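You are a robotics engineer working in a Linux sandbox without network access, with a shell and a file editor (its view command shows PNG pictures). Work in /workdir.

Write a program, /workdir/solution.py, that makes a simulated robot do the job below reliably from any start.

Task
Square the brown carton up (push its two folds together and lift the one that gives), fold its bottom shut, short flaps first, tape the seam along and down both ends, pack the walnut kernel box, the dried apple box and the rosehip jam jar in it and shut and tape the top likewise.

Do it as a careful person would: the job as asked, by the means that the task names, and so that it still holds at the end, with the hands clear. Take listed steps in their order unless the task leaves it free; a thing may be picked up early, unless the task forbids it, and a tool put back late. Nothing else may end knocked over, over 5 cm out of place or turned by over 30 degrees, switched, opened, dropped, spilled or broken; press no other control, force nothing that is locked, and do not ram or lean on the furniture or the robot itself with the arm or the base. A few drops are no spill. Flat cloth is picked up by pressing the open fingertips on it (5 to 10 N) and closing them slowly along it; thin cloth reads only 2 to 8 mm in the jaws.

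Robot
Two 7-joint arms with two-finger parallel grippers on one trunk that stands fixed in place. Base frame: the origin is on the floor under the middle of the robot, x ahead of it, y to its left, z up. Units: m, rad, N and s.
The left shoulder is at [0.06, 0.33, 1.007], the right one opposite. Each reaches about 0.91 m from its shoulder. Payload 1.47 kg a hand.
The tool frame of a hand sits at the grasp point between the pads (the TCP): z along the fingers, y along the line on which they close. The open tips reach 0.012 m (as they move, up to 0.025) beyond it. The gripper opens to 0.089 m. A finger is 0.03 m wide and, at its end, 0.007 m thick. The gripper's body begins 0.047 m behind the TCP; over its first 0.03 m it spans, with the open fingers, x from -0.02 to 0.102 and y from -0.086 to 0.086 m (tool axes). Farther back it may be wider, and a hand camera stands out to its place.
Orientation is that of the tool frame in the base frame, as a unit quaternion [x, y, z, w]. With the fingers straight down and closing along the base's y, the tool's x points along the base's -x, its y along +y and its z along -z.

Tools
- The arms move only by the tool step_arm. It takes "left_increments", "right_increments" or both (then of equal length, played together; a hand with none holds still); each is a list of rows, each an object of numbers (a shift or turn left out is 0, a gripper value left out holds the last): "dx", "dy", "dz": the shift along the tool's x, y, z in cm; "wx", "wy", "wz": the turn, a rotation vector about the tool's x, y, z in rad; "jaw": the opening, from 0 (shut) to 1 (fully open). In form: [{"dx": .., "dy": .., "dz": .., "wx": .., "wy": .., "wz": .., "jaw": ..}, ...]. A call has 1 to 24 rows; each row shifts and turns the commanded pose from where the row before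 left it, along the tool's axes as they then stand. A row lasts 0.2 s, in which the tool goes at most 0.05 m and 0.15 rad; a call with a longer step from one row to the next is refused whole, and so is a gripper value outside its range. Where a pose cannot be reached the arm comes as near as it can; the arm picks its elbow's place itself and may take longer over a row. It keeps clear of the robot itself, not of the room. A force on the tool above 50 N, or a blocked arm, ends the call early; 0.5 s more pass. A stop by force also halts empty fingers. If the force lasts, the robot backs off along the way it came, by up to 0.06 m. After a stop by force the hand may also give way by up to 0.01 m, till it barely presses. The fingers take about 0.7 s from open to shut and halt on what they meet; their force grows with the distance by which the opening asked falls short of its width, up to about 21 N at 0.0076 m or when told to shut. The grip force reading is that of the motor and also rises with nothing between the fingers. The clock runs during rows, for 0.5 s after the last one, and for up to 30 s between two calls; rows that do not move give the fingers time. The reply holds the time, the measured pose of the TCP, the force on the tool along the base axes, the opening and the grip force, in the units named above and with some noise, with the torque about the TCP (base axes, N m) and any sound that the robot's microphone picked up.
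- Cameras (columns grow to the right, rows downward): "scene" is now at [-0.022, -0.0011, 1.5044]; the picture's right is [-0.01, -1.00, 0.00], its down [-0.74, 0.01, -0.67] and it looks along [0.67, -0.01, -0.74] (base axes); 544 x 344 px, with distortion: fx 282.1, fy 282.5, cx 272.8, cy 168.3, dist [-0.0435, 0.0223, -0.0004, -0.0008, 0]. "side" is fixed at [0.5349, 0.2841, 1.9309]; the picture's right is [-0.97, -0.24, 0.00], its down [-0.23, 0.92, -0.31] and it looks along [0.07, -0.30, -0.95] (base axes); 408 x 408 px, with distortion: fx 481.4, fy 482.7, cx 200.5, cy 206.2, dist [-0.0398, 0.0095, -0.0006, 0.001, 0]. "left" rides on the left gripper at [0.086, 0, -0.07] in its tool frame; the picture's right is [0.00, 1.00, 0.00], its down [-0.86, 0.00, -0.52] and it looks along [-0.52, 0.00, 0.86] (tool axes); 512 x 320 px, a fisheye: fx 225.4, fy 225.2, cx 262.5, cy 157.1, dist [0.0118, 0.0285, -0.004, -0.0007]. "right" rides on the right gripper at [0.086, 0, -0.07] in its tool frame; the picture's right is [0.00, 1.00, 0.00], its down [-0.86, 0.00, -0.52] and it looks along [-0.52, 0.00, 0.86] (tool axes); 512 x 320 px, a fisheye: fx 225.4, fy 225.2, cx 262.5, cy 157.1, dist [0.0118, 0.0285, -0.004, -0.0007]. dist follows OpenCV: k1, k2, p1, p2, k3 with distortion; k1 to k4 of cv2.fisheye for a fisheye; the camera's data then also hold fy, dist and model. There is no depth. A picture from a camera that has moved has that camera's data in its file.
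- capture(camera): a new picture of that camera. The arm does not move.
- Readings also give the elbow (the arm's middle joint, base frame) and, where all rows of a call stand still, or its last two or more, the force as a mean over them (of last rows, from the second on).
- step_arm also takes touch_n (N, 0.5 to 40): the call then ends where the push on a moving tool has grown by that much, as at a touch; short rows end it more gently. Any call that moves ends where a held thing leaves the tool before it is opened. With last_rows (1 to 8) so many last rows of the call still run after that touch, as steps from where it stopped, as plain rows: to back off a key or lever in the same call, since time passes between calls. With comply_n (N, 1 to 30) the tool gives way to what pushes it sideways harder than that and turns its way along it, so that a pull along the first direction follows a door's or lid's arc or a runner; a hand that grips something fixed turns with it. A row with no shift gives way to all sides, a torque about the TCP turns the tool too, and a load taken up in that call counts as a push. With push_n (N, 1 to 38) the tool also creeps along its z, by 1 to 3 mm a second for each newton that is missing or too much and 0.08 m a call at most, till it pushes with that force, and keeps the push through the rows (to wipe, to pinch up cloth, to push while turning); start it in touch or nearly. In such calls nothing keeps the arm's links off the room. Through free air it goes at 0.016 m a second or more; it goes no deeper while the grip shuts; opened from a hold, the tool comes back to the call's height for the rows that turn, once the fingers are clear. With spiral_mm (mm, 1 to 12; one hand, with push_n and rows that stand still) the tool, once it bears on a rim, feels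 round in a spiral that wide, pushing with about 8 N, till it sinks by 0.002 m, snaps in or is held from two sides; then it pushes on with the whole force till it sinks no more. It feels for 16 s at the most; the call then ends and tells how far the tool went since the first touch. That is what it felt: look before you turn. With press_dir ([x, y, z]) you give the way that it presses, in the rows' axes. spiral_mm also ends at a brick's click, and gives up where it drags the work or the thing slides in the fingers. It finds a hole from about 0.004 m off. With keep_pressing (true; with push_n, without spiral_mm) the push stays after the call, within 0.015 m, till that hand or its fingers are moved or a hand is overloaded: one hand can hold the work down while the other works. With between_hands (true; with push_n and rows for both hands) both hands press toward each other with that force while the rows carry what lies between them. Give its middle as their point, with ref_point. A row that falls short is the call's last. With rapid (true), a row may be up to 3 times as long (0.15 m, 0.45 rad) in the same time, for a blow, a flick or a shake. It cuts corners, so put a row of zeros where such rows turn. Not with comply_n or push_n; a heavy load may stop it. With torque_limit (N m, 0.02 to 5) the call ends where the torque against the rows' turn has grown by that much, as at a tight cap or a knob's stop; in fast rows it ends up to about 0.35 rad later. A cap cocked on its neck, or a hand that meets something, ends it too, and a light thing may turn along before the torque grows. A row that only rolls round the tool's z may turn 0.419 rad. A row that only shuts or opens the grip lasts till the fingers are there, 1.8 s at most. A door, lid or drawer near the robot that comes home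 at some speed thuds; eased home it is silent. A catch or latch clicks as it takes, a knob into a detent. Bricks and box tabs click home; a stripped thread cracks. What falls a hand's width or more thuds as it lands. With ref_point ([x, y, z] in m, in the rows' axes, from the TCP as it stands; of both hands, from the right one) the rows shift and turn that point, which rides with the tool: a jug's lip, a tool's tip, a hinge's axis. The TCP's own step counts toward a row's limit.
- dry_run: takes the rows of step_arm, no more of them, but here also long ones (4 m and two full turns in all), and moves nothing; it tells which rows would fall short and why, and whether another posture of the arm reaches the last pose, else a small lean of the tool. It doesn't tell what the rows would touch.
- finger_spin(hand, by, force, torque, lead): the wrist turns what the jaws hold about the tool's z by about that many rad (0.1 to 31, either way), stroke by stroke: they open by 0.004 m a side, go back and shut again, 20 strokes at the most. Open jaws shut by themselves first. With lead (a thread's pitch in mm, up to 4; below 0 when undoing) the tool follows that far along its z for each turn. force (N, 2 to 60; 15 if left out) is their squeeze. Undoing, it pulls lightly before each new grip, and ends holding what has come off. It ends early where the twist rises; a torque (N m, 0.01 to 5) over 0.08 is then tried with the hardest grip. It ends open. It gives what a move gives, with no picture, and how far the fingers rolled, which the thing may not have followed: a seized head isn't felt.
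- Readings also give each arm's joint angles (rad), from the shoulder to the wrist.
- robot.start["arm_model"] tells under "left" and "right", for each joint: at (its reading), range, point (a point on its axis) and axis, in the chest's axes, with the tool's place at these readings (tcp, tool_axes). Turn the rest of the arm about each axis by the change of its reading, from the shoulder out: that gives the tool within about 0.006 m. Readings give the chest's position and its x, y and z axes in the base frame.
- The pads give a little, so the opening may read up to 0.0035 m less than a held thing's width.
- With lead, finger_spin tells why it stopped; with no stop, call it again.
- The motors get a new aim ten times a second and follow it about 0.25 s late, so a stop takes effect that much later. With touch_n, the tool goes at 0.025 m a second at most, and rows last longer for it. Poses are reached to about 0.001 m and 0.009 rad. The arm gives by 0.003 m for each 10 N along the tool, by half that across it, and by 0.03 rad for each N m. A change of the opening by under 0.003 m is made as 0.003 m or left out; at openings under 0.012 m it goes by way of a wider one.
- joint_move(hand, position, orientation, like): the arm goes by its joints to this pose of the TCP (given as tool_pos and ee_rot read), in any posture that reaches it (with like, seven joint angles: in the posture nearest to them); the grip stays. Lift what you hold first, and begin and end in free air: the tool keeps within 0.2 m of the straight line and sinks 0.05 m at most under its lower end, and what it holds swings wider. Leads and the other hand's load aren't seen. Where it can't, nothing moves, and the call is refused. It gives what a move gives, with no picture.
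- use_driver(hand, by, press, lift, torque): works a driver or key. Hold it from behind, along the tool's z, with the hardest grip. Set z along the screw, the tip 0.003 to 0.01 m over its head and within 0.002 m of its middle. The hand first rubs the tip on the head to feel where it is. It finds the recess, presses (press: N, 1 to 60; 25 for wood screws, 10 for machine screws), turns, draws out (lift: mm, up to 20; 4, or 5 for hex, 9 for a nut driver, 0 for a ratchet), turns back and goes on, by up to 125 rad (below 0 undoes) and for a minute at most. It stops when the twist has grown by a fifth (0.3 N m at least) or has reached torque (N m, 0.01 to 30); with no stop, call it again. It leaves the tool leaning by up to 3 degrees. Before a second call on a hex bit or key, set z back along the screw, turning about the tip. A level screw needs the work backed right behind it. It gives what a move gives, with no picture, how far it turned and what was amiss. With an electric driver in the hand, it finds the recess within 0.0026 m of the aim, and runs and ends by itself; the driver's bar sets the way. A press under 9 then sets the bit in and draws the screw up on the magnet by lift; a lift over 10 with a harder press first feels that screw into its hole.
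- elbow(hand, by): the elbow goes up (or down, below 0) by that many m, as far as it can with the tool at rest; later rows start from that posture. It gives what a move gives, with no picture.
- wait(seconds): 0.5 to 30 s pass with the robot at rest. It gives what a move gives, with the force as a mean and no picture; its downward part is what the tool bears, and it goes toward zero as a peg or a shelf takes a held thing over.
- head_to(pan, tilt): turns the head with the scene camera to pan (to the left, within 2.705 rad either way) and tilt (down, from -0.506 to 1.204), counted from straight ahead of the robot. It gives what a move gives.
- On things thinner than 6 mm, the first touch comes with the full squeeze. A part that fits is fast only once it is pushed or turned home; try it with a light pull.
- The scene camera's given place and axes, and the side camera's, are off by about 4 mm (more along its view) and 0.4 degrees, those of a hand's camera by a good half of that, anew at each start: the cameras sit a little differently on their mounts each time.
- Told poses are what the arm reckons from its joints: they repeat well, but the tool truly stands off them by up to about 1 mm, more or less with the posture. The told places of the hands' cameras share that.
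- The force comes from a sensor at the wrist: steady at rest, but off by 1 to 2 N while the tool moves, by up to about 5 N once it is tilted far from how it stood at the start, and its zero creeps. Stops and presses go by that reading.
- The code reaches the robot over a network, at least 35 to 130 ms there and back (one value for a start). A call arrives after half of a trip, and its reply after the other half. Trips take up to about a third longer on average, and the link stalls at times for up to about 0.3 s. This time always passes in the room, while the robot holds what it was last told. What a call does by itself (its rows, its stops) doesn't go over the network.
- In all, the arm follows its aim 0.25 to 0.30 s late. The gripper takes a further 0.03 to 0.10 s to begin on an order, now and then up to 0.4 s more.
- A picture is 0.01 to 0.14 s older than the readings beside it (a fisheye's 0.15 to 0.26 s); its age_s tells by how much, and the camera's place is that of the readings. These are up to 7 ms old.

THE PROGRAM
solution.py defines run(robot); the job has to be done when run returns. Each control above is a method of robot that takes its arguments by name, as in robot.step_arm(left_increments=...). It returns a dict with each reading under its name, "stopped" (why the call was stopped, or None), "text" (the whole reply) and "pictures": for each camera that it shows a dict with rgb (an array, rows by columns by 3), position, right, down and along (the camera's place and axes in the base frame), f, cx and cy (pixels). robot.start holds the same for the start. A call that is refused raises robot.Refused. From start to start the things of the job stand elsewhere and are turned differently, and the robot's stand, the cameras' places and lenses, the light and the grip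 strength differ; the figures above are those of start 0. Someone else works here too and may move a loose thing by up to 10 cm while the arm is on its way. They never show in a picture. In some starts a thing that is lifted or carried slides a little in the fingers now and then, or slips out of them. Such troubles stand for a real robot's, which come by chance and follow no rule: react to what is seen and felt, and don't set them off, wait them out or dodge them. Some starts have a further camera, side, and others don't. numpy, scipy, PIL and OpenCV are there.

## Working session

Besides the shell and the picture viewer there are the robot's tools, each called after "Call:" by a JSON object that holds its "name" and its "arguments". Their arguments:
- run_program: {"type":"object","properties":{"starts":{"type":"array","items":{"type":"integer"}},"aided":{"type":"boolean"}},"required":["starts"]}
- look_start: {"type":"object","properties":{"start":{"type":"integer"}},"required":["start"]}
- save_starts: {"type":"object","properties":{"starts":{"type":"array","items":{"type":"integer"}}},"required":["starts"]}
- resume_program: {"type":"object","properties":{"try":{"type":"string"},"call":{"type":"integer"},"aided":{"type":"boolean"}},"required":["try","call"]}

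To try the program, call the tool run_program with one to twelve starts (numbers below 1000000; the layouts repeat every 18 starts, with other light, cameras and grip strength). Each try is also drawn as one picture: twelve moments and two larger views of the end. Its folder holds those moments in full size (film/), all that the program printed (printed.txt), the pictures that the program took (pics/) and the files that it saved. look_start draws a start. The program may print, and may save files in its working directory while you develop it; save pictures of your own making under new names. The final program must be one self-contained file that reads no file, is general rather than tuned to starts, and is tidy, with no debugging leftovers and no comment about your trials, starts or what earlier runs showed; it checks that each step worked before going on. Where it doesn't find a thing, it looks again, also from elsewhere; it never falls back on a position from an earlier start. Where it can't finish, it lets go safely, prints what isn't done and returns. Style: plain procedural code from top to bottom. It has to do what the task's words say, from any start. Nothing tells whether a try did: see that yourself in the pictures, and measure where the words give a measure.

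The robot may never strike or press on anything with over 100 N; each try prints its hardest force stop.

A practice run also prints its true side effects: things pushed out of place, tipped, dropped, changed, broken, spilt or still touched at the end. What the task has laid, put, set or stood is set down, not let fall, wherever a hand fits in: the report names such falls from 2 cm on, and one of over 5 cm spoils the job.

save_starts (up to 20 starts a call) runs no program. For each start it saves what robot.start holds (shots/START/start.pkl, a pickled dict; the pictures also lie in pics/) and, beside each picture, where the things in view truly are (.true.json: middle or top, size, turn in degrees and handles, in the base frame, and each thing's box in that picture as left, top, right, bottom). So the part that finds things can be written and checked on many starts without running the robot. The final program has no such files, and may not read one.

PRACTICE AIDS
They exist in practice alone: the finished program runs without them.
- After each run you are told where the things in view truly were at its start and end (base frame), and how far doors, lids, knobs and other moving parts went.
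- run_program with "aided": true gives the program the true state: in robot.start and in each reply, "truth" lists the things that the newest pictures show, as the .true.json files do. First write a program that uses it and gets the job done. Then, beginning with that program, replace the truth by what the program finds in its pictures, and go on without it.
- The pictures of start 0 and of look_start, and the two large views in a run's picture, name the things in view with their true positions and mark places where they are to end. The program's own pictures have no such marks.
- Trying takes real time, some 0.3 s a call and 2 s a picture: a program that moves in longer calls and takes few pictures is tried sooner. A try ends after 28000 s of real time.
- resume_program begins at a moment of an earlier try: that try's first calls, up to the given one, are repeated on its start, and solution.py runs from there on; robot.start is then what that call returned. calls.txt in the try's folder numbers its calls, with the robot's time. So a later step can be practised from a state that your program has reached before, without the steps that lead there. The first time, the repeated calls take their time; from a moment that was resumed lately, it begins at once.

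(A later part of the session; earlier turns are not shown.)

Call:
{"name": "run_program", "arguments": {"starts": [145,146,147,148,149,150,151,152,153,154]}}

```text
start 145: the program ran to its end; ended at 919 s after 483 calls; force stops 0; side effects: none; picture: runs/146_start145/film.png
truly, at the start (base frame, m): brown carton middle [0.655, -0.252, 0.742], turned -67.0 degrees; walnut kernel box middle [0.689, 0.058, 0.769], turned 137.0 degrees; brown carton inside top [0.616, -0.268, 0.813], turned -67.0 degrees; dried apple box middle [0.754, 0.128, 0.767], turned 142.0 degrees; rosehip jam jar middle [0.626, -0.009, 0.781], turned 147.0 degrees; brown carton front bottom flap middle [0.577, -0.284, 0.742], turned to 0.0 degrees (shut 90.0, open 0.0); brown carton left bottom flap middle [0.569, -0.255, 0.748], turned to 0.0 degrees (shut 90.0, open 0.0); brown carton back bottom flap middle [0.632, -0.413, 0.751], turned to 0.0 degrees (shut 90.0, open 0.0); brown carton left wall middle [0.643, -0.224, 0.748], turned to 2.0 degrees (shut 90.0, open 0.0); brown carton back wall middle [0.709, -0.381, 0.751], turned to 178.0 degrees (shut 90.0, open 0.0); brown carton left top flap middle [0.717, -0.193, 0.748], turned to 0.0 degrees (shut 90.0, open 0.0); brown carton front top flap middle [0.732, -0.219, 0.742], turned to 0.0 degrees (shut 90.0, open 0.0); blue tape gun middle [0.687, -0.581, 0.769], turned 7.0 degrees; brown carton back top flap middle [0.786, -0.348, 0.751], turned to 0.0 degrees (shut 90.0, open 0.0)
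truly, at the end (base frame, m): brown carton middle [0.652, -0.145, 0.79], turned -38.0 degrees; walnut kernel box middle [0.668, -0.248, 0.767], turned 54.0 degrees; brown carton inside top [0.608, -0.201, 0.748], turned -38.0 degrees; dried apple box middle [0.551, -0.16, 0.765], turned 54.0 degrees; rosehip jam jar middle [0.612, -0.202, 0.775], turned -173.0 degrees; brown carton right top flap middle [0.661, -0.245, 0.834], turned to 90.0 degrees (shut 90.0, open 0.0); brown carton back top flap middle [0.589, -0.233, 0.838], turned to 90.0 degrees (shut 90.0, open 0.0); brown carton front top flap middle [0.63, -0.173, 0.838], turned to 90.3 degrees (shut 90.0, open 0.0); brown carton right wall middle [0.69, -0.266, 0.79], turned to 87.8 degrees (shut 90.0, open 0.0); brown carton left top flap middle [0.558, -0.161, 0.834], turned to 90.0 degrees (shut 90.0, open 0.0); brown carton back wall middle [0.567, -0.261, 0.79], turned to 92.2 degrees (shut 90.0, open 0.0); brown carton left wall middle [0.529, -0.141, 0.79], turned to 87.8 degrees (shut 90.0, open 0.0); brown carton back bottom flap middle [0.589, -0.233, 0.742], turned to 90.0 degrees (shut 90.0, open 0.0); brown carton front bottom flap middle [0.63, -0.173, 0.742], turned to 90.0 degrees (shut 90.0, open 0.0); brown carton left bottom flap middle [0.558, -0.161, 0.745], turned to 89.7 degrees (shut 90.0, open 0.0); carton leaflet middle [1.018, -0.232, 0.873], turned -84.0 degrees
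truly, parts that move: brown carton front bottom flap turns from 90 (shut) to 0 (open) degrees: 0 at the start, -1.5 to 90.3 on the way, 90 at the end; brown carton left bottom flap turns from 90 (shut) to 0 (open) degrees: 0 at the start, 0 to 119.6 on the way, 89.7 at the end; brown carton back bottom flap turns from 90 (shut) to 0 (open) degrees: 0 at the start, -1.6 to 90.4 on the way, 90 at the end; brown carton left wall turns from 90 (shut) to 0 (open) degrees: 2 at the start, 2 to 135 on the way, 87.8 at the end; brown carton back wall turns from 90 (shut) to 0 (open) degrees: 178 at the start, 45 to 178 on the way, 92.2 at the end; brown carton left top flap turns from 90 (shut) to 0 (open) degrees: 0 at the start, -4.4 to 114.6 on the way, 90 at the end; brown carton front top flap turns from 90 (shut) to 0 (open) degrees: 0 at the start, -0.4 to 90.4 on the way, 90.3 at the end; brown carton back top flap turns from 90 (shut) to 0 (open) degrees: 0 at the start, -107.9 to 90.3 on the way, 90 at the end
The carton is packed and taped.

start 146: the program ran to its end; ended at 1118 s after 585 calls; force stops 0; side effects: none; picture: runs/146_start146/film.png
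truly, at the start (base frame, m): walnut kernel box middle [0.598, 0.237, 0.769], turned 0.0 degrees; brown carton inside top [0.632, -0.13, 0.813], turned -90.0 degrees; dried apple box middle [0.598, 0.142, 0.767], turned 5.0 degrees; rosehip jam jar middle [0.598, 0.329, 0.781], turned 10.0 degrees; brown carton left bottom flap middle [0.595, -0.1, 0.748], turned to 0.0 degrees (shut 90.0, open 0.0); brown carton front bottom flap middle [0.591, -0.13, 0.742], turned to 0.0 degrees (shut 90.0, open 0.0); brown carton back bottom flap middle [0.591, -0.27, 0.751], turned to 0.0 degrees (shut 90.0, open 0.0); produce board middle [0.598, 0.234, 0.744], turned 0.0 degrees; brown carton left wall middle [0.674, -0.1, 0.748], turned to 2.0 degrees (shut 90.0, open 0.0); brown carton back wall middle [0.674, -0.27, 0.751], turned to 178.0 degrees (shut 90.0, open 0.0); brown carton left top flap middle [0.754, -0.1, 0.748], turned to 0.0 degrees (shut 90.0, open 0.0); brown carton front top flap middle [0.758, -0.13, 0.742], turned to 0.0 degrees (shut 90.0, open 0.0)
truly, at the end (base frame, m): brown carton middle [0.647, -0.143, 0.79], turned -38.0 degrees; walnut kernel box middle [0.661, -0.249, 0.767], turned -125.0 degrees; brown carton inside top [0.603, -0.199, 0.748], turned -38.0 degrees; dried apple box middle [0.546, -0.162, 0.765], turned -127.0 degrees; rosehip jam jar middle [0.611, -0.204, 0.777], turned -160.0 degrees; brown carton right top flap middle [0.657, -0.242, 0.834], turned to 90.0 degrees (shut 90.0, open 0.0); brown carton back top flap middle [0.585, -0.231, 0.838], turned to 90.0 degrees (shut 90.0, open 0.0); brown carton front top flap middle [0.625, -0.171, 0.838], turned to 90.3 degrees (shut 90.0, open 0.0); brown carton right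 wall middle [0.686, -0.263, 0.79], turned to 87.7 degrees (shut 90.0, open 0.0); brown carton left top flap middle [0.554, -0.159, 0.834], turned to 90.0 degrees (shut 90.0, open 0.0); brown carton back wall middle [0.563, -0.259, 0.79], turned to 92.3 degrees (shut 90.0, open 0.0); brown carton left wall middle [0.524, -0.139, 0.79], turned to 87.7 degrees (shut 90.0, open 0.0); brown carton back bottom flap middle [0.585, -0.231, 0.742], turned to 90.0 degrees (shut 90.0, open 0.0); brown carton front bottom flap middle [0.625, -0.171, 0.742], turned to 90.0 degrees (shut 90.0, open 0.0); blue tape gun middle [0.72, -0.462, 0.769], turned -3.0 degrees; brown carton left bottom flap middle [0.554, -0.159, 0.745], turned to 89.7 degrees (shut 90.0, open 0.0)
truly, parts that move: brown carton left bottom flap turns from 90 (shut) to 0 (open) degrees: 0 at the start, 0 to 119.8 on the way, 89.7 at the end; brown carton front bottom flap turns from 90 (shut) to 0 (open) degrees: 0 at the start, -1.4 to 90.3 on the way, 90 at the end; brown carton back bottom flap turns from 90 (shut) to 0 (open) degrees: 0 at the start, -1.6 to 90.4 on the way, 90 at the end; brown carton left wall turns from 90 (shut) to 0 (open) degrees: 2 at the start, 2 to 135 on the way, 87.7 at the end; brown carton back wall turns from 90 (shut) to 0 (open) degrees: 178 at the start, 45 to 178 on the way, 92.3 at the end; brown carton left top flap turns from 90 (shut) to 0 (open) degrees: 0 at the start, -2 to 116.7 on the way, 90 at the end; brown carton front top flap turns from 90 (shut) to 0 (open) degrees: 0 at the start, -0.7 to 90.4 on the way, 90.3 at the end; brown carton back top flap turns from 90 (shut) to 0 (open) degrees: 0 at the start, -107.4 to 90.4 on the way, 90 at the end
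Trying again, because the tape gun has slid far through the fingers.
Trying again, because the roller does not bear on the carton.
Trying again, because the tape gun is no longer where it was.
The carton is packed and taped.

start 147: the program ran to its end; ended at 892 s after 478 calls; force stops 0; side effects: none; picture: runs/146_start147/film.png
truly, at the start (base frame, m): brown carton middle [0.642, -0.224, 0.742], turned -78.0 degrees; walnut kernel box middle [0.756, 0.144, 0.769], turned -5.0 degrees; brown carton inside top [0.601, -0.232, 0.813], turned -78.0 degrees; dried apple box middle [0.747, 0.049, 0.767], turned 0.0 degrees; rosehip jam jar middle [0.764, 0.236, 0.781], turned 5.0 degrees; brown carton front bottom flap middle [0.56, -0.241, 0.742], turned to 0.0 degrees (shut 90.0, open 0.0); brown carton left bottom flap middle [0.558, -0.21, 0.748], turned to 0.0 degrees (shut 90.0, open 0.0); brown carton back bottom flap middle [0.588, -0.378, 0.751], turned to 0.0 degrees (shut 90.0, open 0.0); brown carton left wall middle [0.636, -0.194, 0.748], turned to 2.0 degrees (shut 90.0, open 0.0); brown carton back wall middle [0.67, -0.361, 0.751], turned to 178.0 degrees (shut 90.0, open 0.0); brown carton left top flap middle [0.714, -0.178, 0.748], turned to 0.0 degrees (shut 90.0, open 0.0); brown carton front top flap middle [0.724, -0.207, 0.742], turned to 0.0 degrees (shut 90.0, open 0.0); brown carton back top flap middle [0.752, -0.344, 0.751], turned to 0.0 degrees (shut 90.0, open 0.0); produce board middle [0.755, 0.141, 0.744], turned -5.0 degrees; blue tape gun middle [0.722, -0.546, 0.769], turned 18.0 degrees
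truly, at the end (base frame, m): brown carton middle [0.646, -0.146, 0.79], turned -38.0 degrees; walnut kernel box middle [0.661, -0.251, 0.767], turned -126.0 degrees; brown carton inside top [0.602, -0.203, 0.748], turned -38.0 degrees; dried apple box middle [0.549, -0.167, 0.765], turned -129.0 degrees; rosehip jam jar middle [0.614, -0.215, 0.778], turned -161.0 degrees; brown carton right top flap middle [0.655, -0.246, 0.834], turned to 90.0 degrees (shut 90.0, open 0.0); brown carton back top flap middle [0.583, -0.234, 0.838], turned to 90.1 degrees (shut 90.0, open 0.0); brown carton front top flap middle [0.624, -0.174, 0.838], turned to 90.3 degrees (shut 90.0, open 0.0); brown carton right wall middle [0.683, -0.268, 0.79], turned to 87.7 degrees (shut 90.0, open 0.0); brown carton left top flap middle [0.553, -0.162, 0.834], turned to 90.0 degrees (shut 90.0, open 0.0); brown carton back wall middle [0.561, -0.262, 0.79], turned to 92.3 degrees (shut 90.0, open 0.0); brown carton left wall middle [0.524, -0.141, 0.79], turned to 87.7 degrees (shut 90.0, open 0.0); brown carton back bottom flap middle [0.583, -0.234, 0.742], turned to 90.0 degrees (shut 90.0, open 0.0); brown carton front bottom flap middle [0.624, -0.174, 0.742], turned to 90.0 degrees (shut 90.0, open 0.0); brown carton left bottom flap middle [0.553, -0.162, 0.745], turned to 89.7 degrees (shut 90.0, open 0.0); blue tape gun middle [0.724, -0.549, 0.769], turned 17.0 degrees
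truly, parts that move: brown carton front bottom flap turns from 90 (shut) to 0 (open) degrees: 0 at the start, -1.5 to 90.3 on the way, 90 at the end; brown carton left bottom flap turns from 90 (shut) to 0 (open) degrees: 0 at the start, 0 to 119.6 on the way, 89.7 at the end; brown carton back bottom flap turns from 90 (shut) to 0 (open) degrees: 0 at the start, -1.6 to 90.3 on the way, 90 at the end; brown carton left wall turns from 90 (shut) to 0 (open) degrees: 2 at the start, 2 to 135 on the way, 87.7 at the end; brown carton back wall turns from 90 (shut) to 0 (open) degrees: 178 at the start, 45 to 178 on the way, 92.3 at the end; brown carton left top flap turns from 90 (shut) to 0 (open) degrees: 0 at the start, 0 to 116.5 on the way, 90 at the end; brown carton front top flap turns from 90 (shut) to 0 (open) degrees: 0 at the start, -0.6 to 90.3 on the way, 90.3 at the end; brown carton back top flap turns from 90 (shut) to 0 (open) degrees: 0 at the start, -108.1 to 90.3 on the way, 90.1 at the end
The carton is packed and taped.

start 148: the program ran to its end; ended at 889 s after 486 calls; force stops 0; side effects: none; picture: runs/146_start148/film.png
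truly, at the start (base frame, m): brown carton middle [0.643, -0.194, 0.742], turned -84.0 degrees; walnut kernel box middle [0.707, 0.196, 0.769], turned 2.0 degrees; brown carton inside top [0.601, -0.198, 0.813], turned -84.0 degrees; dried apple box middle [0.71, 0.101, 0.767], turned 7.0 degrees; rosehip jam jar middle [0.704, 0.288, 0.781], turned 12.0 degrees; brown carton left bottom flap middle [0.56, -0.172, 0.748], turned to 0.0 degrees (shut 90.0, open 0.0); brown carton front bottom flap middle [0.56, -0.203, 0.742], turned to 0.0 degrees (shut 90.0, open 0.0); brown carton back bottom flap middle [0.574, -0.342, 0.751], turned to 0.0 degrees (shut 90.0, open 0.0); brown carton left wall middle [0.64, -0.164, 0.748], turned to 2.0 degrees (shut 90.0, open 0.0); brown carton back wall middle [0.657, -0.333, 0.751], turned to 178.0 degrees (shut 90.0, open 0.0); produce board middle [0.707, 0.193, 0.744], turned 2.0 degrees
truly, at the end (base frame, m): brown carton middle [0.652, -0.148, 0.79], turned -38.0 degrees; walnut kernel box middle [0.664, -0.256, 0.767], turned -126.0 degrees; brown carton inside top [0.608, -0.204, 0.748], turned -38.0 degrees; dried apple box middle [0.55, -0.164, 0.765], turned -126.0 degrees; rosehip jam jar middle [0.609, -0.206, 0.775], turned -156.0 degrees; brown carton right top flap middle [0.661, -0.248, 0.834], turned to 90.0 degrees (shut 90.0, open 0.0); brown carton back top flap middle [0.589, -0.236, 0.838], turned to 90.2 degrees (shut 90.0, open 0.0); brown carton front top flap middle [0.63, -0.176, 0.838], turned to 90.3 degrees (shut 90.0, open 0.0); brown carton right wall middle [0.69, -0.269, 0.79], turned to 87.7 degrees (shut 90.0, open 0.0); brown carton left top flap middle [0.558, -0.164, 0.834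], turned to 90.0 degrees (shut 90.0, open 0.0); brown carton back wall middle [0.567, -0.264, 0.79], turned to 92.3 degrees (shut 90.0, open 0.0); brown carton left wall middle [0.529, -0.143, 0.79], turned to 87.7 degrees (shut 90.0, open 0.0); brown carton back bottom flap middle [0.589, -0.236, 0.742], turned to 90.0 degrees (shut 90.0, open 0.0); brown carton front bottom flap middle [0.63, -0.176, 0.742], turned to 90.0 degrees (shut 90.0, open 0.0); brown carton left bottom flap middle [0.558, -0.164, 0.745], turned to 89.7 degrees (shut 90.0, open 0.0); blue tape gun middle [0.721, -0.52, 0.769], turned 2.0 degrees
truly, parts that move: brown carton left bottom flap turns from 90 (shut) to 0 (open) degrees: 0 at the start, 0 to 119 on the way, 89.7 at the end; brown carton front bottom flap turns from 90 (shut) to 0 (open) degrees: 0 at the start, -1.4 to 90.3 on the way, 90 at the end; brown carton back bottom flap turns from 90 (shut) to 0 (open) degrees: 0 at the start, -1.6 to 90.3 on the way, 90 at the end; brown carton left wall turns from 90 (shut) to 0 (open) degrees: 2 at the start, 2 to 135 on the way, 87.7 at the end; brown carton back wall turns from 90 (shut) to 0 (open) degrees: 178 at the start, 45 to 178 on the way, 92.3 at the end; brown carton back top flap turns from 90 (shut) to 0 (open) degrees: 0 at the start, -107.8 to 90.3 on the way, 90.2 at the end; brown carton front top flap turns from 90 (shut) to 0 (open) degrees: 0 at the start, -0.4 to 90.3 on the way, 90.3 at the end; brown carton left top flap turns from 90 (shut) to 0 (open) degrees: 0 at the start, -6.3 to 117.3 on the way, 90 at the end
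The carton is packed and taped.

start 149: the program ran to its end; ended at 924 s after 503 calls; force stops 0; side effects: none; picture: runs/146_start149/film.png
truly, at the start (base frame, m): brown carton middle [0.674, -0.13, 0.742], turned -90.0 degrees; walnut kernel box middle [0.732, 0.186, 0.769], turned -136.0 degrees; brown carton inside top [0.632, -0.13, 0.813], turned -90.0 degrees; dried apple box middle [0.666, 0.253, 0.767], turned -130.0 degrees; rosehip jam jar middle [0.797, 0.12, 0.781], turned -126.0 degrees; brown carton back bottom flap middle [0.591, -0.27, 0.751], turned to 0.0 degrees (shut 90.0, open 0.0); brown carton front bottom flap middle [0.591, -0.13, 0.742], turned to 0.0 degrees (shut 90.0, open 0.0); brown carton back wall middle [0.674, -0.27, 0.751], turned to 178.0 degrees (shut 90.0, open 0.0); brown carton left bottom flap middle [0.595, -0.1, 0.748], turned to 0.0 degrees (shut 90.0, open 0.0); brown carton left wall middle [0.674, -0.1, 0.748], turned to 2.0 degrees (shut 90.0, open 0.0); brown carton back top flap middle [0.758, -0.27, 0.751], turned to 0.0 degrees (shut 90.0, open 0.0); brown carton front top flap middle [0.758, -0.13, 0.742], turned to 0.0 degrees (shut 90.0, open 0.0); blue tape gun middle [0.719, -0.46, 0.769], turned 0.0 degrees; brown carton left top flap middle [0.754, -0.1, 0.748], turned to 0.0 degrees (shut 90.0, open 0.0)
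truly, at the end (base frame, m): brown carton middle [0.649, -0.141, 0.79], turned -37.0 degrees; walnut kernel box middle [0.664, -0.248, 0.767], turned 55.0 degrees; brown carton inside top [0.605, -0.198, 0.748], turned -37.0 degrees; dried apple box middle [0.548, -0.163, 0.765], turned 54.0 degrees; rosehip jam jar middle [0.609, -0.218, 0.777], turned 9.0 degrees; brown carton right top flap middle [0.659, -0.241, 0.834], turned to 90.0 degrees (shut 90.0, open 0.0); brown carton back top flap middle [0.588, -0.23, 0.838], turned to 90.1 degrees (shut 90.0, open 0.0); brown carton front top flap middle [0.627, -0.17, 0.838], turned to 90.3 degrees (shut 90.0, open 0.0); brown carton right wall middle [0.688, -0.262, 0.79], turned to 87.7 degrees (shut 90.0, open 0.0); brown carton left top flap middle [0.555, -0.159, 0.834], turned to 90.0 degrees (shut 90.0, open 0.0); brown carton back wall middle [0.566, -0.259, 0.79], turned to 92.3 degrees (shut 90.0, open 0.0); brown carton left wall middle [0.526, -0.139, 0.79], turned to 87.7 degrees (shut 90.0, open 0.0); brown carton back bottom flap middle [0.588, -0.23, 0.742], turned to 90.0 degrees (shut 90.0, open 0.0); brown carton front bottom flap middle [0.627, -0.17, 0.742], turned to 90.0 degrees (shut 90.0, open 0.0); blue tape gun middle [0.713, -0.462, 0.769], turned -2.0 degrees; brown carton left bottom flap middle [0.555, -0.159, 0.745], turned to 89.7 degrees (shut 90.0, open 0.0)
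truly, parts that move: brown carton back bottom flap turns from 90 (shut) to 0 (open) degrees: 0 at the start, -1.6 to 90.3 on the way, 90 at the end; brown carton front bottom flap turns from 90 (shut) to 0 (open) degrees: 0 at the start, -1.5 to 90.3 on the way, 90 at the end; brown carton back wall turns from 90 (shut) to 0 (open) degrees: 178 at the start, 45 to 178 on the way, 92.3 at the end; brown carton left bottom flap turns from 90 (shut) to 0 (open) degrees: 0 at the start, 0 to 118.6 on the way, 89.7 at the end; brown carton left wall turns from 90 (shut) to 0 (open) degrees: 2 at the start, 2 to 135 on the way, 87.7 at the end; brown carton back top flap turns from 90 (shut) to 0 (open) degrees: 0 at the start, -107.6 to 90.3 on the way, 90.1 at the end; brown carton front top flap turns from 90 (shut) to 0 (open) degrees: 0 at the start, -0.4 to 90.3 on the way, 90.3 at the end; brown carton left top flap turns from 90 (shut) to 0 (open) degrees: 0 at the start, -0.6 to 118 on the way, 90 at the end
Trying again, because the tape gun is no longer where it was.
The carton is packed and taped.

start 150: the program ran to its end; ended at 971 s after 525 calls; force stops 0; side effects: none; picture: runs/146_start150/film.png
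truly, at the start (base frame, m): brown carton middle [0.668, -0.169, 0.742], turned -85.0 degrees; walnut kernel box middle [0.72, 0.138, 0.769], turned 174.0 degrees; brown carton inside top [0.626, -0.172, 0.813], turned -85.0 degrees; dried apple box middle [0.73, 0.233, 0.767], turned 180.0 degrees; rosehip jam jar middle [0.71, 0.047, 0.781], turned -176.0 degrees; brown carton front bottom flap middle [0.584, -0.175, 0.742], turned to 0.0 degrees (shut 90.0, open 0.0); brown carton left bottom flap middle [0.586, -0.145, 0.748], turned to 0.0 degrees (shut 90.0, open 0.0); brown carton back bottom flap middle [0.596, -0.315, 0.751], turned to 0.0 degrees (shut 90.0, open 0.0); brown carton left wall middle [0.666, -0.139, 0.748], turned to 2.0 degrees (shut 90.0, open 0.0); brown carton back wall middle [0.679, -0.308, 0.751], turned to 178.0 degrees (shut 90.0, open 0.0); brown carton left top flap middle [0.745, -0.132, 0.748], turned to 0.0 degrees (shut 90.0, open 0.0); brown carton front top flap middle [0.752, -0.162, 0.742], turned to 0.0 degrees (shut 90.0, open 0.0); brown carton back top flap middle [0.763, -0.301, 0.751], turned to 0.0 degrees (shut 90.0, open 0.0); blue tape gun middle [0.698, -0.498, 0.769], turned 4.0 degrees
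truly, at the end (base frame, m): brown carton middle [0.649, -0.14, 0.79], turned -37.0 degrees; walnut kernel box middle [0.665, -0.245, 0.767], turned 55.0 degrees; brown carton inside top [0.605, -0.197, 0.748], turned -37.0 degrees; dried apple box middle [0.548, -0.162, 0.765], turned 53.0 degrees; rosehip jam jar middle [0.611, -0.212, 0.777], turned -49.0 degrees; brown carton right top flap middle [0.659, -0.24, 0.834], turned to 90.0 degrees (shut 90.0, open 0.0); brown carton back top flap middle [0.587, -0.229, 0.838], turned to 90.1 degrees (shut 90.0, open 0.0); brown carton front top flap middle [0.627, -0.169, 0.838], turned to 90.3 degrees (shut 90.0, open 0.0); brown carton right wall middle [0.688, -0.261, 0.79], turned to 87.7 degrees (shut 90.0, open 0.0); brown carton left top flap middle [0.555, -0.158, 0.834], turned to 90.0 degrees (shut 90.0, open 0.0); brown carton back wall middle [0.566, -0.258, 0.79], turned to 92.3 degrees (shut 90.0, open 0.0); brown carton left wall middle [0.526, -0.137, 0.79], turned to 87.7 degrees (shut 90.0, open 0.0); brown carton back bottom flap middle [0.587, -0.229, 0.742], turned to 90.0 degrees (shut 90.0, open 0.0); brown carton front bottom flap middle [0.627, -0.169, 0.742], turned to 90.0 degrees (shut 90.0, open 0.0); brown carton left bottom flap middle [0.555, -0.158, 0.745], turned to 89.7 degrees (shut 90.0, open 0.0); blue tape gun middle [0.695, -0.497, 0.769], turned 2.0 degrees
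truly, parts that move: brown carton front bottom flap turns from 90 (shut) to 0 (open) degrees: 0 at the start, -1.4 to 90.3 on the way, 90 at the end; brown carton left bottom flap turns from 90 (shut) to 0 (open) degrees: 0 at the start, 0 to 119.5 on the way, 89.7 at the end; brown carton back bottom flap turns from 90 (shut) to 0 (open) degrees: 0 at the start, -1.6 to 90.4 on the way, 90 at the end; brown carton left wall turns from 90 (shut) to 0 (open) degrees: 2 at the start, 2 to 135 on the way, 87.7 at the end; brown carton back wall turns from 90 (shut) to 0 (open) degrees: 178 at the start, 45 to 178 on the way, 92.3 at the end; brown carton left top flap turns from 90 (shut) to 0 (open) degrees: 0 at the start, -0.9 to 117.4 on the way, 90 at the end; brown carton front top flap turns from 90 (shut) to 0 (open) degrees: 0 at the start, -0.7 to 90.3 on the way, 90.3 at the end; brown carton back top flap turns from 90 (shut) to 0 (open) degrees: 0 at the start, -107.5 to 90.3 on the way, 90.1 at the end
Trying again, because the walnut kernel box is no longer where it was.
The carton is packed and taped.

start 151: the program ran to its end; ended at 984 s after 539 calls; force stops 0; side effects: none; picture: runs/146_start151/film.png
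truly, at the start (base frame, m): brown carton middle [0.662, -0.178, 0.742], turned -85.0 degrees; walnut kernel box middle [0.816, 0.161, 0.769], turned 102.0 degrees; brown carton inside top [0.62, -0.181, 0.813], turned -85.0 degrees; dried apple box middle [0.909, 0.181, 0.767], turned 108.0 degrees; rosehip jam jar middle [0.726, 0.142, 0.781], turned 112.0 degrees; brown carton left bottom flap middle [0.58, -0.155, 0.748], turned to 0.0 degrees (shut 90.0, open 0.0); brown carton front bottom flap middle [0.579, -0.185, 0.742], turned to 0.0 degrees (shut 90.0, open 0.0); brown carton back bottom flap middle [0.591, -0.324, 0.751], turned to 0.0 degrees (shut 90.0, open 0.0); brown carton left wall middle [0.66, -0.148, 0.748], turned to 2.0 degrees (shut 90.0, open 0.0); brown carton back wall middle [0.675, -0.317, 0.751], turned to 178.0 degrees (shut 90.0, open 0.0)
truly, at the end (base frame, m): brown carton middle [0.648, -0.142, 0.79], turned -37.0 degrees; walnut kernel box middle [0.66, -0.253, 0.767], turned -125.0 degrees; brown carton inside top [0.605, -0.199, 0.748], turned -37.0 degrees; dried apple box middle [0.549, -0.162, 0.765], turned 53.0 degrees; rosehip jam jar middle [0.61, -0.203, 0.776], turned 133.0 degrees; brown carton right top flap middle [0.659, -0.242, 0.834], turned to 90.0 degrees (shut 90.0, open 0.0); brown carton back top flap middle [0.587, -0.231, 0.838], turned to 90.1 degrees (shut 90.0, open 0.0); brown carton front top flap middle [0.627, -0.171, 0.838], turned to 90.3 degrees (shut 90.0, open 0.0); brown carton right wall middle [0.688, -0.263, 0.79], turned to 87.7 degrees (shut 90.0, open 0.0); brown carton left top flap middle [0.555, -0.16, 0.834], turned to 90.0 degrees (shut 90.0, open 0.0); brown carton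 back wall middle [0.565, -0.259, 0.79], turned to 92.3 degrees (shut 90.0, open 0.0); brown carton left wall middle [0.526, -0.139, 0.79], turned to 87.7 degrees (shut 90.0, open 0.0); brown carton back bottom flap middle [0.587, -0.231, 0.742], turned to 89.8 degrees (shut 90.0, open 0.0); brown carton front bottom flap middle [0.627, -0.17, 0.742], turned to 89.8 degrees (shut 90.0, open 0.0); brown carton left bottom flap middle [0.555, -0.159, 0.746], turned to 89.7 degrees (shut 90.0, open 0.0); blue tape gun middle [0.682, -0.542, 0.769], turned -6.0 degrees
truly, parts that move: brown carton left bottom flap turns from 90 (shut) to 0 (open) degrees: 0 at the start, 0 to 119.2 on the way, 89.7 at the end; brown carton front bottom flap turns from 90 (shut) to 0 (open) degrees: 0 at the start, -1.4 to 90.3 on the way, 89.8 at the end; brown carton back bottom flap turns from 90 (shut) to 0 (open) degrees: 0 at the start, -1.6 to 90.3 on the way, 89.8 at the end; brown carton left wall turns from 90 (shut) to 0 (open) degrees: 2 at the start, 2 to 135 on the way, 87.7 at the end; brown carton back wall turns from 90 (shut) to 0 (open) degrees: 178 at the start, 45 to 178 on the way, 92.3 at the end; brown carton back top flap turns from 90 (shut) to 0 (open) degrees: 0 at the start, -107.8 to 90.4 on the way, 90.1 at the end; brown carton front top flap turns from 90 (shut) to 0 (open) degrees: 0 at the start, -0.2 to 90.3 on the way, 90.3 at the end; brown carton left top flap turns from 90 (shut) to 0 (open) degrees: 0 at the start, -1.4 to 116.8 on the way, 90 at the end
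The carton is packed and taped.

start 152: the program ran to its end; ended at 930 s after 488 calls; force stops 0; side effects: none; picture: runs/146_start152/film.png
truly, at the start (base frame, m): brown carton middle [0.632, -0.267, 0.742], turned -62.0 degrees; walnut kernel box middle [0.71, 0.067, 0.769], turned 35.0 degrees; brown carton inside top [0.594, -0.286, 0.813], turned -62.0 degrees; dried apple box middle [0.765, -0.011, 0.767], turned 40.0 degrees; rosehip jam jar middle [0.658, 0.142, 0.781], turned 45.0 degrees; brown carton left bottom flap middle [0.547, -0.277, 0.748], turned to 0.0 degrees (shut 90.0, open 0.0); brown carton front bottom flap middle [0.557, -0.306, 0.742], turned to 0.0 degrees (shut 90.0, open 0.0); brown carton back bottom flap middle [0.622, -0.429, 0.751], turned to 0.0 degrees (shut 90.0, open 0.0); brown carton left wall middle [0.618, -0.24, 0.748], turned to 2.0 degrees (shut 90.0, open 0.0); brown carton back wall middle [0.697, -0.39, 0.751], turned to 178.0 degrees (shut 90.0, open 0.0); brown carton left top flap middle [0.688, -0.203, 0.748], turned to 0.0 degrees (shut 90.0, open 0.0); brown carton front top flap middle [0.706, -0.228, 0.742], turned to 0.0 degrees (shut 90.0, open 0.0); brown carton back top flap middle [0.771, -0.352, 0.751], turned to 0.0 degrees (shut 90.0, open 0.0); blue tape gun middle [0.731, -0.63, 0.769], turned 18.0 degrees
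truly, at the end (base frame, m): brown carton middle [0.647, -0.144, 0.79], turned -37.0 degrees; walnut kernel box middle [0.663, -0.248, 0.767], turned 55.0 degrees; brown carton inside top [0.604, -0.201, 0.748], turned -37.0 degrees; dried apple box middle [0.546, -0.161, 0.765], turned 55.0 degrees; rosehip jam jar middle [0.608, -0.204, 0.775], turned -19.0 degrees; brown carton right top flap middle [0.658, -0.243, 0.834], turned to 90.0 degrees (shut 90.0, open 0.0); brown carton back top flap middle [0.586, -0.233, 0.838], turned to 90.1 degrees (shut 90.0, open 0.0); brown carton front top flap middle [0.626, -0.172, 0.838], turned to 90.3 degrees (shut 90.0, open 0.0); brown carton right wall middle [0.687, -0.264, 0.79], turned to 87.7 degrees (shut 90.0, open 0.0); brown carton left top flap middle [0.554, -0.161, 0.834], turned to 90.0 degrees (shut 90.0, open 0.0); brown carton back wall middle [0.564, -0.261, 0.79], turned to 92.3 degrees (shut 90.0, open 0.0); brown carton left wall middle [0.525, -0.141, 0.79], turned to 87.7 degrees (shut 90.0, open 0.0); brown carton back bottom flap middle [0.586, -0.233, 0.742], turned to 90.0 degrees (shut 90.0, open 0.0); brown carton front bottom flap middle [0.626, -0.172, 0.742], turned to 90.0 degrees (shut 90.0, open 0.0); brown carton left bottom flap middle [0.554, -0.161, 0.745], turned to 89.7 degrees (shut 90.0, open 0.0)
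truly, parts that move: brown carton left bottom flap turns from 90 (shut) to 0 (open) degrees: 0 at the start, 0 to 119.8 on the way, 89.7 at the end; brown carton front bottom flap turns from 90 (shut) to 0 (open) degrees: 0 at the start, -1.4 to 90.3 on the way, 90 at the end; brown carton back bottom flap turns from 90 (shut) to 0 (open) degrees: 0 at the start, -1.6 to 90.3 on the way, 90 at the end; brown carton left wall turns from 90 (shut) to 0 (open) degrees: 2 at the start, 2 to 135 on the way, 87.7 at the end; brown carton back wall turns from 90 (shut) to 0 (open) degrees: 178 at the start, 45 to 178 on the way, 92.3 at the end; brown carton left top flap turns from 90 (shut) to 0 (open) degrees: 0 at the start, -3.7 to 115.2 on the way, 90 at the end; brown carton front top flap turns from 90 (shut) to 0 (open) degrees: 0 at the start, -0.5 to 90.3 on the way, 90.3 at the end; brown carton back top flap turns from 90 (shut) to 0 (open) degrees: 0 at the start, -107.8 to 90.3 on the way, 90.1 at the end
The carton is packed and taped.

start 153: the program ran to its end; ended at 890 s after 477 calls; force stops 0; side effects: none; picture: runs/146_start153/film.png
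truly, at the start (base frame, m): brown carton middle [0.664, -0.219, 0.742], turned -97.0 degrees; walnut kernel box middle [0.778, 0.159, 0.769], turned -14.0 degrees; brown carton inside top [0.622, -0.213, 0.813], turned -97.0 degrees; dried apple box middle [0.755, 0.067, 0.767], turned -9.0 degrees; rosehip jam jar middle [0.801, 0.249, 0.781], turned -4.0 degrees; brown carton left bottom flap middle [0.588, -0.178, 0.748], turned to 0.0 degrees (shut 90.0, open 0.0); brown carton front bottom flap middle [0.581, -0.208, 0.742], turned to 0.0 degrees (shut 90.0, open 0.0); brown carton back bottom flap middle [0.563, -0.347, 0.751], turned to 0.0 degrees (shut 90.0, open 0.0); brown carton left wall middle [0.668, -0.189, 0.748], turned to 2.0 degrees (shut 90.0, open 0.0); brown carton back wall middle [0.646, -0.357, 0.751], turned to 178.0 degrees (shut 90.0, open 0.0); brown carton left top flap middle [0.747, -0.199, 0.748], turned to 0.0 degrees (shut 90.0, open 0.0); brown carton front top flap middle [0.747, -0.229, 0.742], turned to 0.0 degrees (shut 90.0, open 0.0); brown carton back top flap middle [0.729, -0.368, 0.751], turned to 0.0 degrees (shut 90.0, open 0.0)
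truly, at the end (base frame, m): brown carton middle [0.654, -0.146, 0.79], turned -37.0 degrees; walnut kernel box middle [0.67, -0.253, 0.767], turned -125.0 degrees; brown carton inside top [0.611, -0.203, 0.748], turned -37.0 degrees; dried apple box middle [0.557, -0.165, 0.765], turned -128.0 degrees; rosehip jam jar middle [0.619, -0.204, 0.777], turned -114.0 degrees; brown carton right top flap middle [0.665, -0.246, 0.834], turned to 90.0 degrees (shut 90.0, open 0.0); brown carton back top flap middle [0.593, -0.235, 0.838], turned to 90.2 degrees (shut 90.0, open 0.0); brown carton front top flap middle [0.633, -0.175, 0.838], turned to 90.3 degrees (shut 90.0, open 0.0); brown carton right wall middle [0.694, -0.267, 0.79], turned to 87.8 degrees (shut 90.0, open 0.0); brown carton left top flap middle [0.561, -0.164, 0.834], turned to 90.0 degrees (shut 90.0, open 0.0); brown carton back wall middle [0.571, -0.264, 0.79], turned to 92.2 degrees (shut 90.0, open 0.0); brown carton left wall middle [0.532, -0.143, 0.79], turned to 87.8 degrees (shut 90.0, open 0.0); brown carton back bottom flap middle [0.593, -0.235, 0.742], turned to 90.0 degrees (shut 90.0, open 0.0); brown carton front bottom flap middle [0.633, -0.175, 0.742], turned to 90.0 degrees (shut 90.0, open 0.0); brown carton left bottom flap middle [0.561, -0.164, 0.745], turned to 89.7 degrees (shut 90.0, open 0.0); blue tape gun middle [0.742, -0.549, 0.769], turned -11.0 degrees
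truly, parts that move: brown carton left bottom flap turns from 90 (shut) to 0 (open) degrees: 0 at the start, 0 to 119.5 on the way, 89.7 at the end; brown carton front bottom flap turns from 90 (shut) to 0 (open) degrees: 0 at the start, -1.5 to 90.3 on the way, 90 at the end; brown carton back bottom flap turns from 90 (shut) to 0 (open) degrees: 0 at the start, -1.6 to 90.3 on the way, 90 at the end; brown carton left wall turns from 90 (shut) to 0 (open) degrees: 2 at the start, 2 to 135 on the way, 87.8 at the end; brown carton back wall turns from 90 (shut) to 0 (open) degrees: 178 at the start, 45 to 178 on the way, 92.2 at the end; brown carton left top flap turns from 90 (shut) to 0 (open) degrees: 0 at the start, -0.8 to 116.6 on the way, 90 at the end; brown carton front top flap turns from 90 (shut) to 0 (open) degrees: 0 at the start, -0.7 to 90.3 on the way, 90.3 at the end; brown carton back top flap turns from 90 (shut) to 0 (open) degrees: 0 at the start, -107.7 to 90.3 on the way, 90.2 at the end
The carton is packed and taped.

start 154: the program ran to its end; ended at 915 s after 481 calls; force stops 0; side effects: none; picture: runs/146_start154/film.png
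truly, at the start (base frame, m): walnut kernel box middle [0.664, 0.128, 0.769], turned -82.0 degrees; brown carton inside top [0.627, -0.187, 0.813], turned -110.0 degrees; dried apple box middle [0.57, 0.114, 0.767], turned -76.0 degrees; rosehip jam jar middle [0.755, 0.141, 0.781], turned -72.0 degrees; brown carton back bottom flap middle [0.541, -0.305, 0.751], turned to 0.0 degrees (shut 90.0, open 0.0); brown carton front bottom flap middle [0.588, -0.173, 0.742], turned to 0.0 degrees (shut 90.0, open 0.0); brown carton left bottom flap middle [0.602, -0.146, 0.748], turned to 0.0 degrees (shut 90.0, open 0.0); brown carton back wall middle [0.62, -0.333, 0.751], turned to 178.0 degrees (shut 90.0, open 0.0); brown carton left wall middle [0.677, -0.172, 0.748], turned to 2.0 degrees (shut 90.0, open 0.0); brown carton back top flap middle [0.699, -0.361, 0.751], turned to 0.0 degrees (shut 90.0, open 0.0); brown carton front top flap middle [0.746, -0.229, 0.742], turned to 0.0 degrees (shut 90.0, open 0.0); brown carton left top flap middle [0.752, -0.199, 0.748], turned to 0.0 degrees (shut 90.0, open 0.0)
truly, at the end (base frame, m): brown carton middle [0.651, -0.146, 0.79], turned -38.0 degrees; walnut kernel box middle [0.661, -0.258, 0.767], turned -125.0 degrees; brown carton inside top [0.607, -0.202, 0.748], turned -38.0 degrees; dried apple box middle [0.551, -0.166, 0.765], turned -127.0 degrees; rosehip jam jar middle [0.612, -0.216, 0.777], turned 45.0 degrees; brown carton right top flap middle [0.661, -0.246, 0.834], turned to 90.0 degrees (shut 90.0, open 0.0); brown carton back top flap middle [0.589, -0.234, 0.838], turned to 90.1 degrees (shut 90.0, open 0.0); brown carton front top flap middle [0.629, -0.174, 0.838], turned to 90.3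 degrees (shut 90.0, open 0.0); brown carton right wall middle [0.69, -0.266, 0.79], turned to 87.8 degrees (shut 90.0, open 0.0); brown carton left top flap middle [0.557, -0.163, 0.834], turned to 90.0 degrees (shut 90.0, open 0.0); brown carton back wall middle [0.567, -0.263, 0.79], turned to 92.2 degrees (shut 90.0, open 0.0); brown carton left wall middle [0.528, -0.142, 0.79], turned to 87.8 degrees (shut 90.0, open 0.0); brown carton back bottom flap middle [0.589, -0.234, 0.742], turned to 90.0 degrees (shut 90.0, open 0.0); brown carton front bottom flap middle [0.629, -0.174, 0.742], turned to 90.0 degrees (shut 90.0, open 0.0); brown carton left bottom flap middle [0.557, -0.163, 0.745], turned to 89.7 degrees (shut 90.0, open 0.0); blue tape gun middle [0.726, -0.554, 0.769], turned -14.0 degrees
truly, parts that move: brown carton back bottom flap turns from 90 (shut) to 0 (open) degrees: 0 at the start, -1.6 to 90.3 on the way, 90 at the end; brown carton front bottom flap turns from 90 (shut) to 0 (open) degrees: 0 at the start, -1.5 to 90.3 on the way, 90 at the end; brown carton left bottom flap turns from 90 (shut) to 0 (open) degrees: 0 at the start, 0 to 119.5 on the way, 89.7 at the end; brown carton back wall turns from 90 (shut) to 0 (open) degrees: 178 at the start, 45 to 178 on the way, 92.2 at the end; brown carton left wall turns from 90 (shut) to 0 (open) degrees: 2 at the start, 2 to 135 on the way, 87.8 at the end; brown carton back top flap turns from 90 (shut) to 0 (open) degrees: 0 at the start, -107.6 to 90.3 on the way, 90.1 at the end; brown carton front top flap turns from 90 (shut) to 0 (open) degrees: 0 at the start, -0.4 to 90.3 on the way, 90.3 at the end; brown carton left top flap turns from 90 (shut) to 0 (open) degrees: 0 at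 the start, -1.5 to 117 on the way, 90 at the end
The carton is packed and taped.
```

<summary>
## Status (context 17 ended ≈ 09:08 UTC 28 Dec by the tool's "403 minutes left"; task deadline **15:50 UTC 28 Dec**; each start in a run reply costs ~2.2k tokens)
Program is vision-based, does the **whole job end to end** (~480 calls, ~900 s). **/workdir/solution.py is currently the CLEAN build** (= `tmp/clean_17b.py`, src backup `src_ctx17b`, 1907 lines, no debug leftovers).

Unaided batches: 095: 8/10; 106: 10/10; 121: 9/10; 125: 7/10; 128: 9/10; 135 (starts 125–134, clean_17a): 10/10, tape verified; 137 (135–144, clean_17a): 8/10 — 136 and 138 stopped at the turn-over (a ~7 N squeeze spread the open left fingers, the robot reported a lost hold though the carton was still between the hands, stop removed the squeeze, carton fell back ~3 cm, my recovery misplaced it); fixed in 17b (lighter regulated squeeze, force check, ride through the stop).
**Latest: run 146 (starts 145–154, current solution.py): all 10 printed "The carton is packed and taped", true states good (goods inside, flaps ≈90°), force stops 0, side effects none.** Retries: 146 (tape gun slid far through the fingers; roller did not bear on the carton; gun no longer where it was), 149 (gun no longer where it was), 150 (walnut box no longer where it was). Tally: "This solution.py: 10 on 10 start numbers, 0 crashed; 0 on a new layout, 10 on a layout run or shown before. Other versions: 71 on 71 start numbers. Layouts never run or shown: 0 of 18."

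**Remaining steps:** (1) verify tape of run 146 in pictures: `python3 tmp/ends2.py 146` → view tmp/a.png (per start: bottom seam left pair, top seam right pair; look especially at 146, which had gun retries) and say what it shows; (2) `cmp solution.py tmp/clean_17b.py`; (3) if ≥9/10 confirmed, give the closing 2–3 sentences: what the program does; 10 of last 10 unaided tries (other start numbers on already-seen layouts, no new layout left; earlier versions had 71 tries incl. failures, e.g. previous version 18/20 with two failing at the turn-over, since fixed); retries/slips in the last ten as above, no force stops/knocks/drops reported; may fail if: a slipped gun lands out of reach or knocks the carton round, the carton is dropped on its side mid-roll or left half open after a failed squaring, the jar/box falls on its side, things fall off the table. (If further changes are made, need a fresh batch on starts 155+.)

```bash
cd /workdir && cmp solution.py tmp/clean_17b.py && echo same && python3 tmp/ends2.py 146 && cat tmp/ends2.py && ls | head -80
```

```text
same
import sys,cv2,glob,os,json,numpy as np
sys.path.insert(0,'/workdir/tmp')
rows=[]
for d in sorted(glob.glob('/workdir/runs/%s_start*'%sys.argv[1]),key=lambda d:int(d.split('start')[-1])):
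    names=sorted(os.path.basename(p)[:-4] for p in glob.glob(d+'/pics/*.png')); got={}
    for a,b in zip(names,names[1:]):
        if a.endswith('left') and b.endswith('right') and int(b[:3])==int(a[:3])+1:
            L,R=[json.load(open('%s/pics/%s.json'%(d,n))) for n in (a,b)]
            if abs(L['along'][2]+0.722)<0.015 and abs(L['right'][2])<0.02 and abs(np.linalg.norm(np.subtract(L['position'],R['position']))-0.42)<0.06 and R['position'][2]-L['position'][2]<0.03: got[L['position'][2]>1.03]=(a,b)
    ims=[]
    for k in (True,False):
        for n in got.get(k,(None,None)):
            if n is None: ims.append(np.zeros((160,160,3),np.uint8)); continue
            im=cv2.imread('%s/pics/%s.png'%(d,n))[30:300,130:400]; im=cv2.resize(im,(160,160),interpolation=cv2.INTER_AREA)
            ims.append(np.clip(im*min(2.0,110/np.median(im)),0,255).astype(np.uint8))
    cv2.putText(ims[0],d.split('start')[-1],(3,16),0,0.55,(0,255,255),1)
    rows.append(np.hstack(ims))
if len(rows)%2: rows.append(0*rows[0])
cv2.imwrite('/workdir/tmp/a.png',np.vstack([np.hstack(rows[i:i+2]) for i in range(0,len(rows),2)]))
__pycache__
b.sh
kin.py
lib0.py
lib1.py
lib2.py
mk.py
pics
runs
shots
solution.py
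src
src_ctx10a
src_ctx11a
src_ctx12a
src_ctx12b
src_ctx13a
src_ctx13b
src_ctx14a
src_ctx15a
src_ctx15b
src_ctx16a
src_ctx17a
src_ctx17b
src_ctx7a
src_ctx8a
src_ctx9a
start0
tmp
tr.sh
```

View /workdir/tmp/a.png

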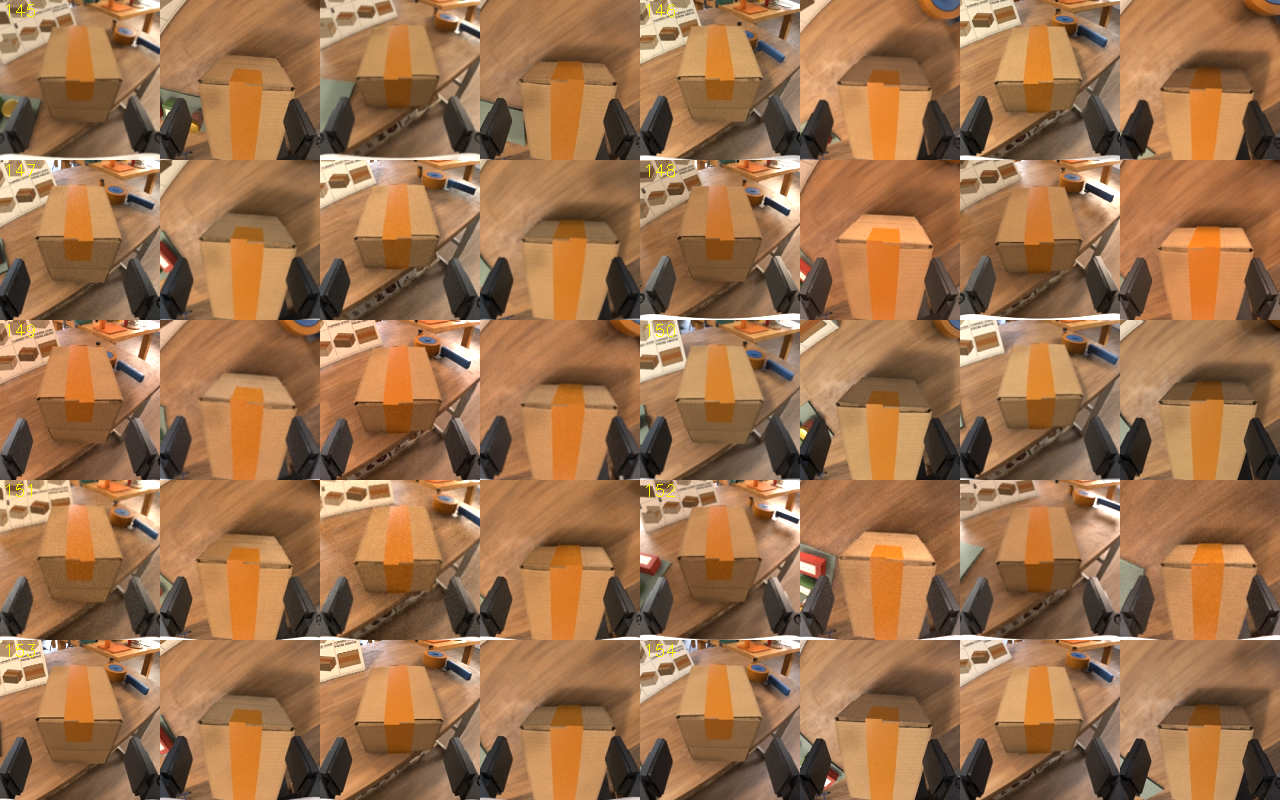

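The picture shows both hand cameras' views for all ten starts (145–154). In each, including 146 with its gun retries, one strip of tape lies along the bottom seam and one along the top seam, and both run down the two end walls. I'll now check the final file itself.

```bash
cd /workdir && python3 -m py_compile solution.py && wc -l solution.py && grep -n "^import\|^from" solution.py; echo ---; grep -n -i "open(\|imread\|imwrite\|np\.load\|pickle\|truth\|note(\|quiet(\|debug\|TODO\|trial\|earlier run\|start [0-9]" solution.py; echo ---; python3 -m pyflakes solution.py 2>&1 | head; echo ---; for d in runs/146_start*; do echo "== $d"; cat $d/printed.txt; done; echo ---; tail -70 solution.py
```

```text
1907 solution.py
6:import re
7:from contextlib import suppress
9:import cv2
10:import numpy as np
11:from scipy.spatial.transform import Rotation
---
1601:def hold_open():
---
python3.13: No module named pyflakes
---
== runs/146_start145
The carton is packed and taped.
== runs/146_start146
Trying again, because the tape gun has slid far through the fingers.
Trying again, because the roller does not bear on the carton.
Trying again, because the tape gun is no longer where it was.
The carton is packed and taped.
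== runs/146_start147
The carton is packed and taped.
== runs/146_start148
The carton is packed and taped.
== runs/146_start149
Trying again, because the tape gun is no longer where it was.
The carton is packed and taped.
== runs/146_start150
Trying again, because the walnut kernel box is no longer where it was.
The carton is packed and taped.
== runs/146_start151
The carton is packed and taped.
== runs/146_start152
The carton is packed and taped.
== runs/146_start153
The carton is packed and taped.
== runs/146_start154
The carton is packed and taped.
---
def pack(name, along, others, free_spot):
    """Puts one of the goods into the carton, the jar in the middle and a box at the end to which along points."""
    width, height = GOODS[name][1:]
    side = np.sign(along)
    if along_carton(name) is None:
        pick_up(name, others, free_spot)
        enter('left', way_in(min(along, 0.01), height - PINCH, width))
        set_down(name, along)
    for _ in range(4):
        now = look_inside(name)
        if not side or side * now > 0.058:
            return
        if side * now > 0.006:
            push_to_end(name, side)
        else:
            way = way_in(now + side * 0.002, height - PINCH - 0.003, width)
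            go('left', way[1], jaw=width + 0.014, rest=2)
            if not pinch(name, way[2]):
                raise GiveUp('the fingers did not get round the ' + name)
            set_down(name, along)
    raise GiveUp('the %s did not get to its end of the carton' % name)


def pack_goods():
    free_spot, others = seen['walnut kernel box'][0], list(GOODS)
    attempt(HANDS, hold_open)
    for name, along in zip(GOODS, (-0.025, 0.028, 0)):
        others.remove(name)
        attempt(['left'], pack, name, along, others, free_spot)
    let_flap_go()


# ---------------------------------------------------------------- the job

def clear_away():
    """Puts back what the hands hold, and takes them clear of the table."""
    for hand in HANDS[::-1]:
        with suppress(GiveUp):
            withdraw(hand)
    with suppress(GiveUp):
        attempt(['right'], lay_gun_back)
    for hand in HANDS:
        with suppress(GiveUp):
            if hand in laden:
                let_go(hand)
            rise(hand)


def run(robot):
    link.update(robot=robot, reply=robot.start)
    read_arms(robot.start)
    aim.update({hand: pose_of(hand) for hand in HANDS})
    steps = [('finding the things', lambda: attempt(HANDS, survey)),
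             ('squaring the carton', lambda: attempt(HANDS, square_up)),
             ('standing it bottom up', lambda: attempt(HANDS, stand_carton)),
             ('shutting the bottom', lambda: attempt(HANDS, shut_flaps, BOTTOM_UP, 0)),
             ('taping the bottom', lambda: tape(BOTTOM_UP)),
             ('turning the carton over', lambda: attempt(HANDS, turn_over)),
             ('packing the goods', pack_goods),
             ('shutting the top', lambda: attempt(HANDS, shut_flaps, UPRIGHT, SPLAY_REST)),
             ('taping the top', lambda: tape(UPRIGHT))]
    for done, (_, step) in enumerate(steps):
        try:
            step()
        except (GiveUp, robot.Refused) as trouble:
            print('Stopping, because %s. Not done: %s.' % (trouble, ', '.join(words for words, _ in steps[done:])))
            break
    else:
        print('The carton is packed and taped.')
    clear_away()
```

```bash
cd /workdir && ls runs/146_start146 runs/146_start146/film && grep -n -i "thud\|left the tool\|lost\|force" runs/146_start*/calls.txt | head -20
```

```text
runs/146_start146:
calls.txt
film
film.png
pics
printed.txt
solution.py

runs/146_start146/film:
00_0s.png
01_29s.png
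02_69s.png
03_128s.png
04_183s.png
05_263s.png
06_372s.png
07_515s.png
08_674s.png
09_833s.png
10_980s.png
11_1118s.png
```

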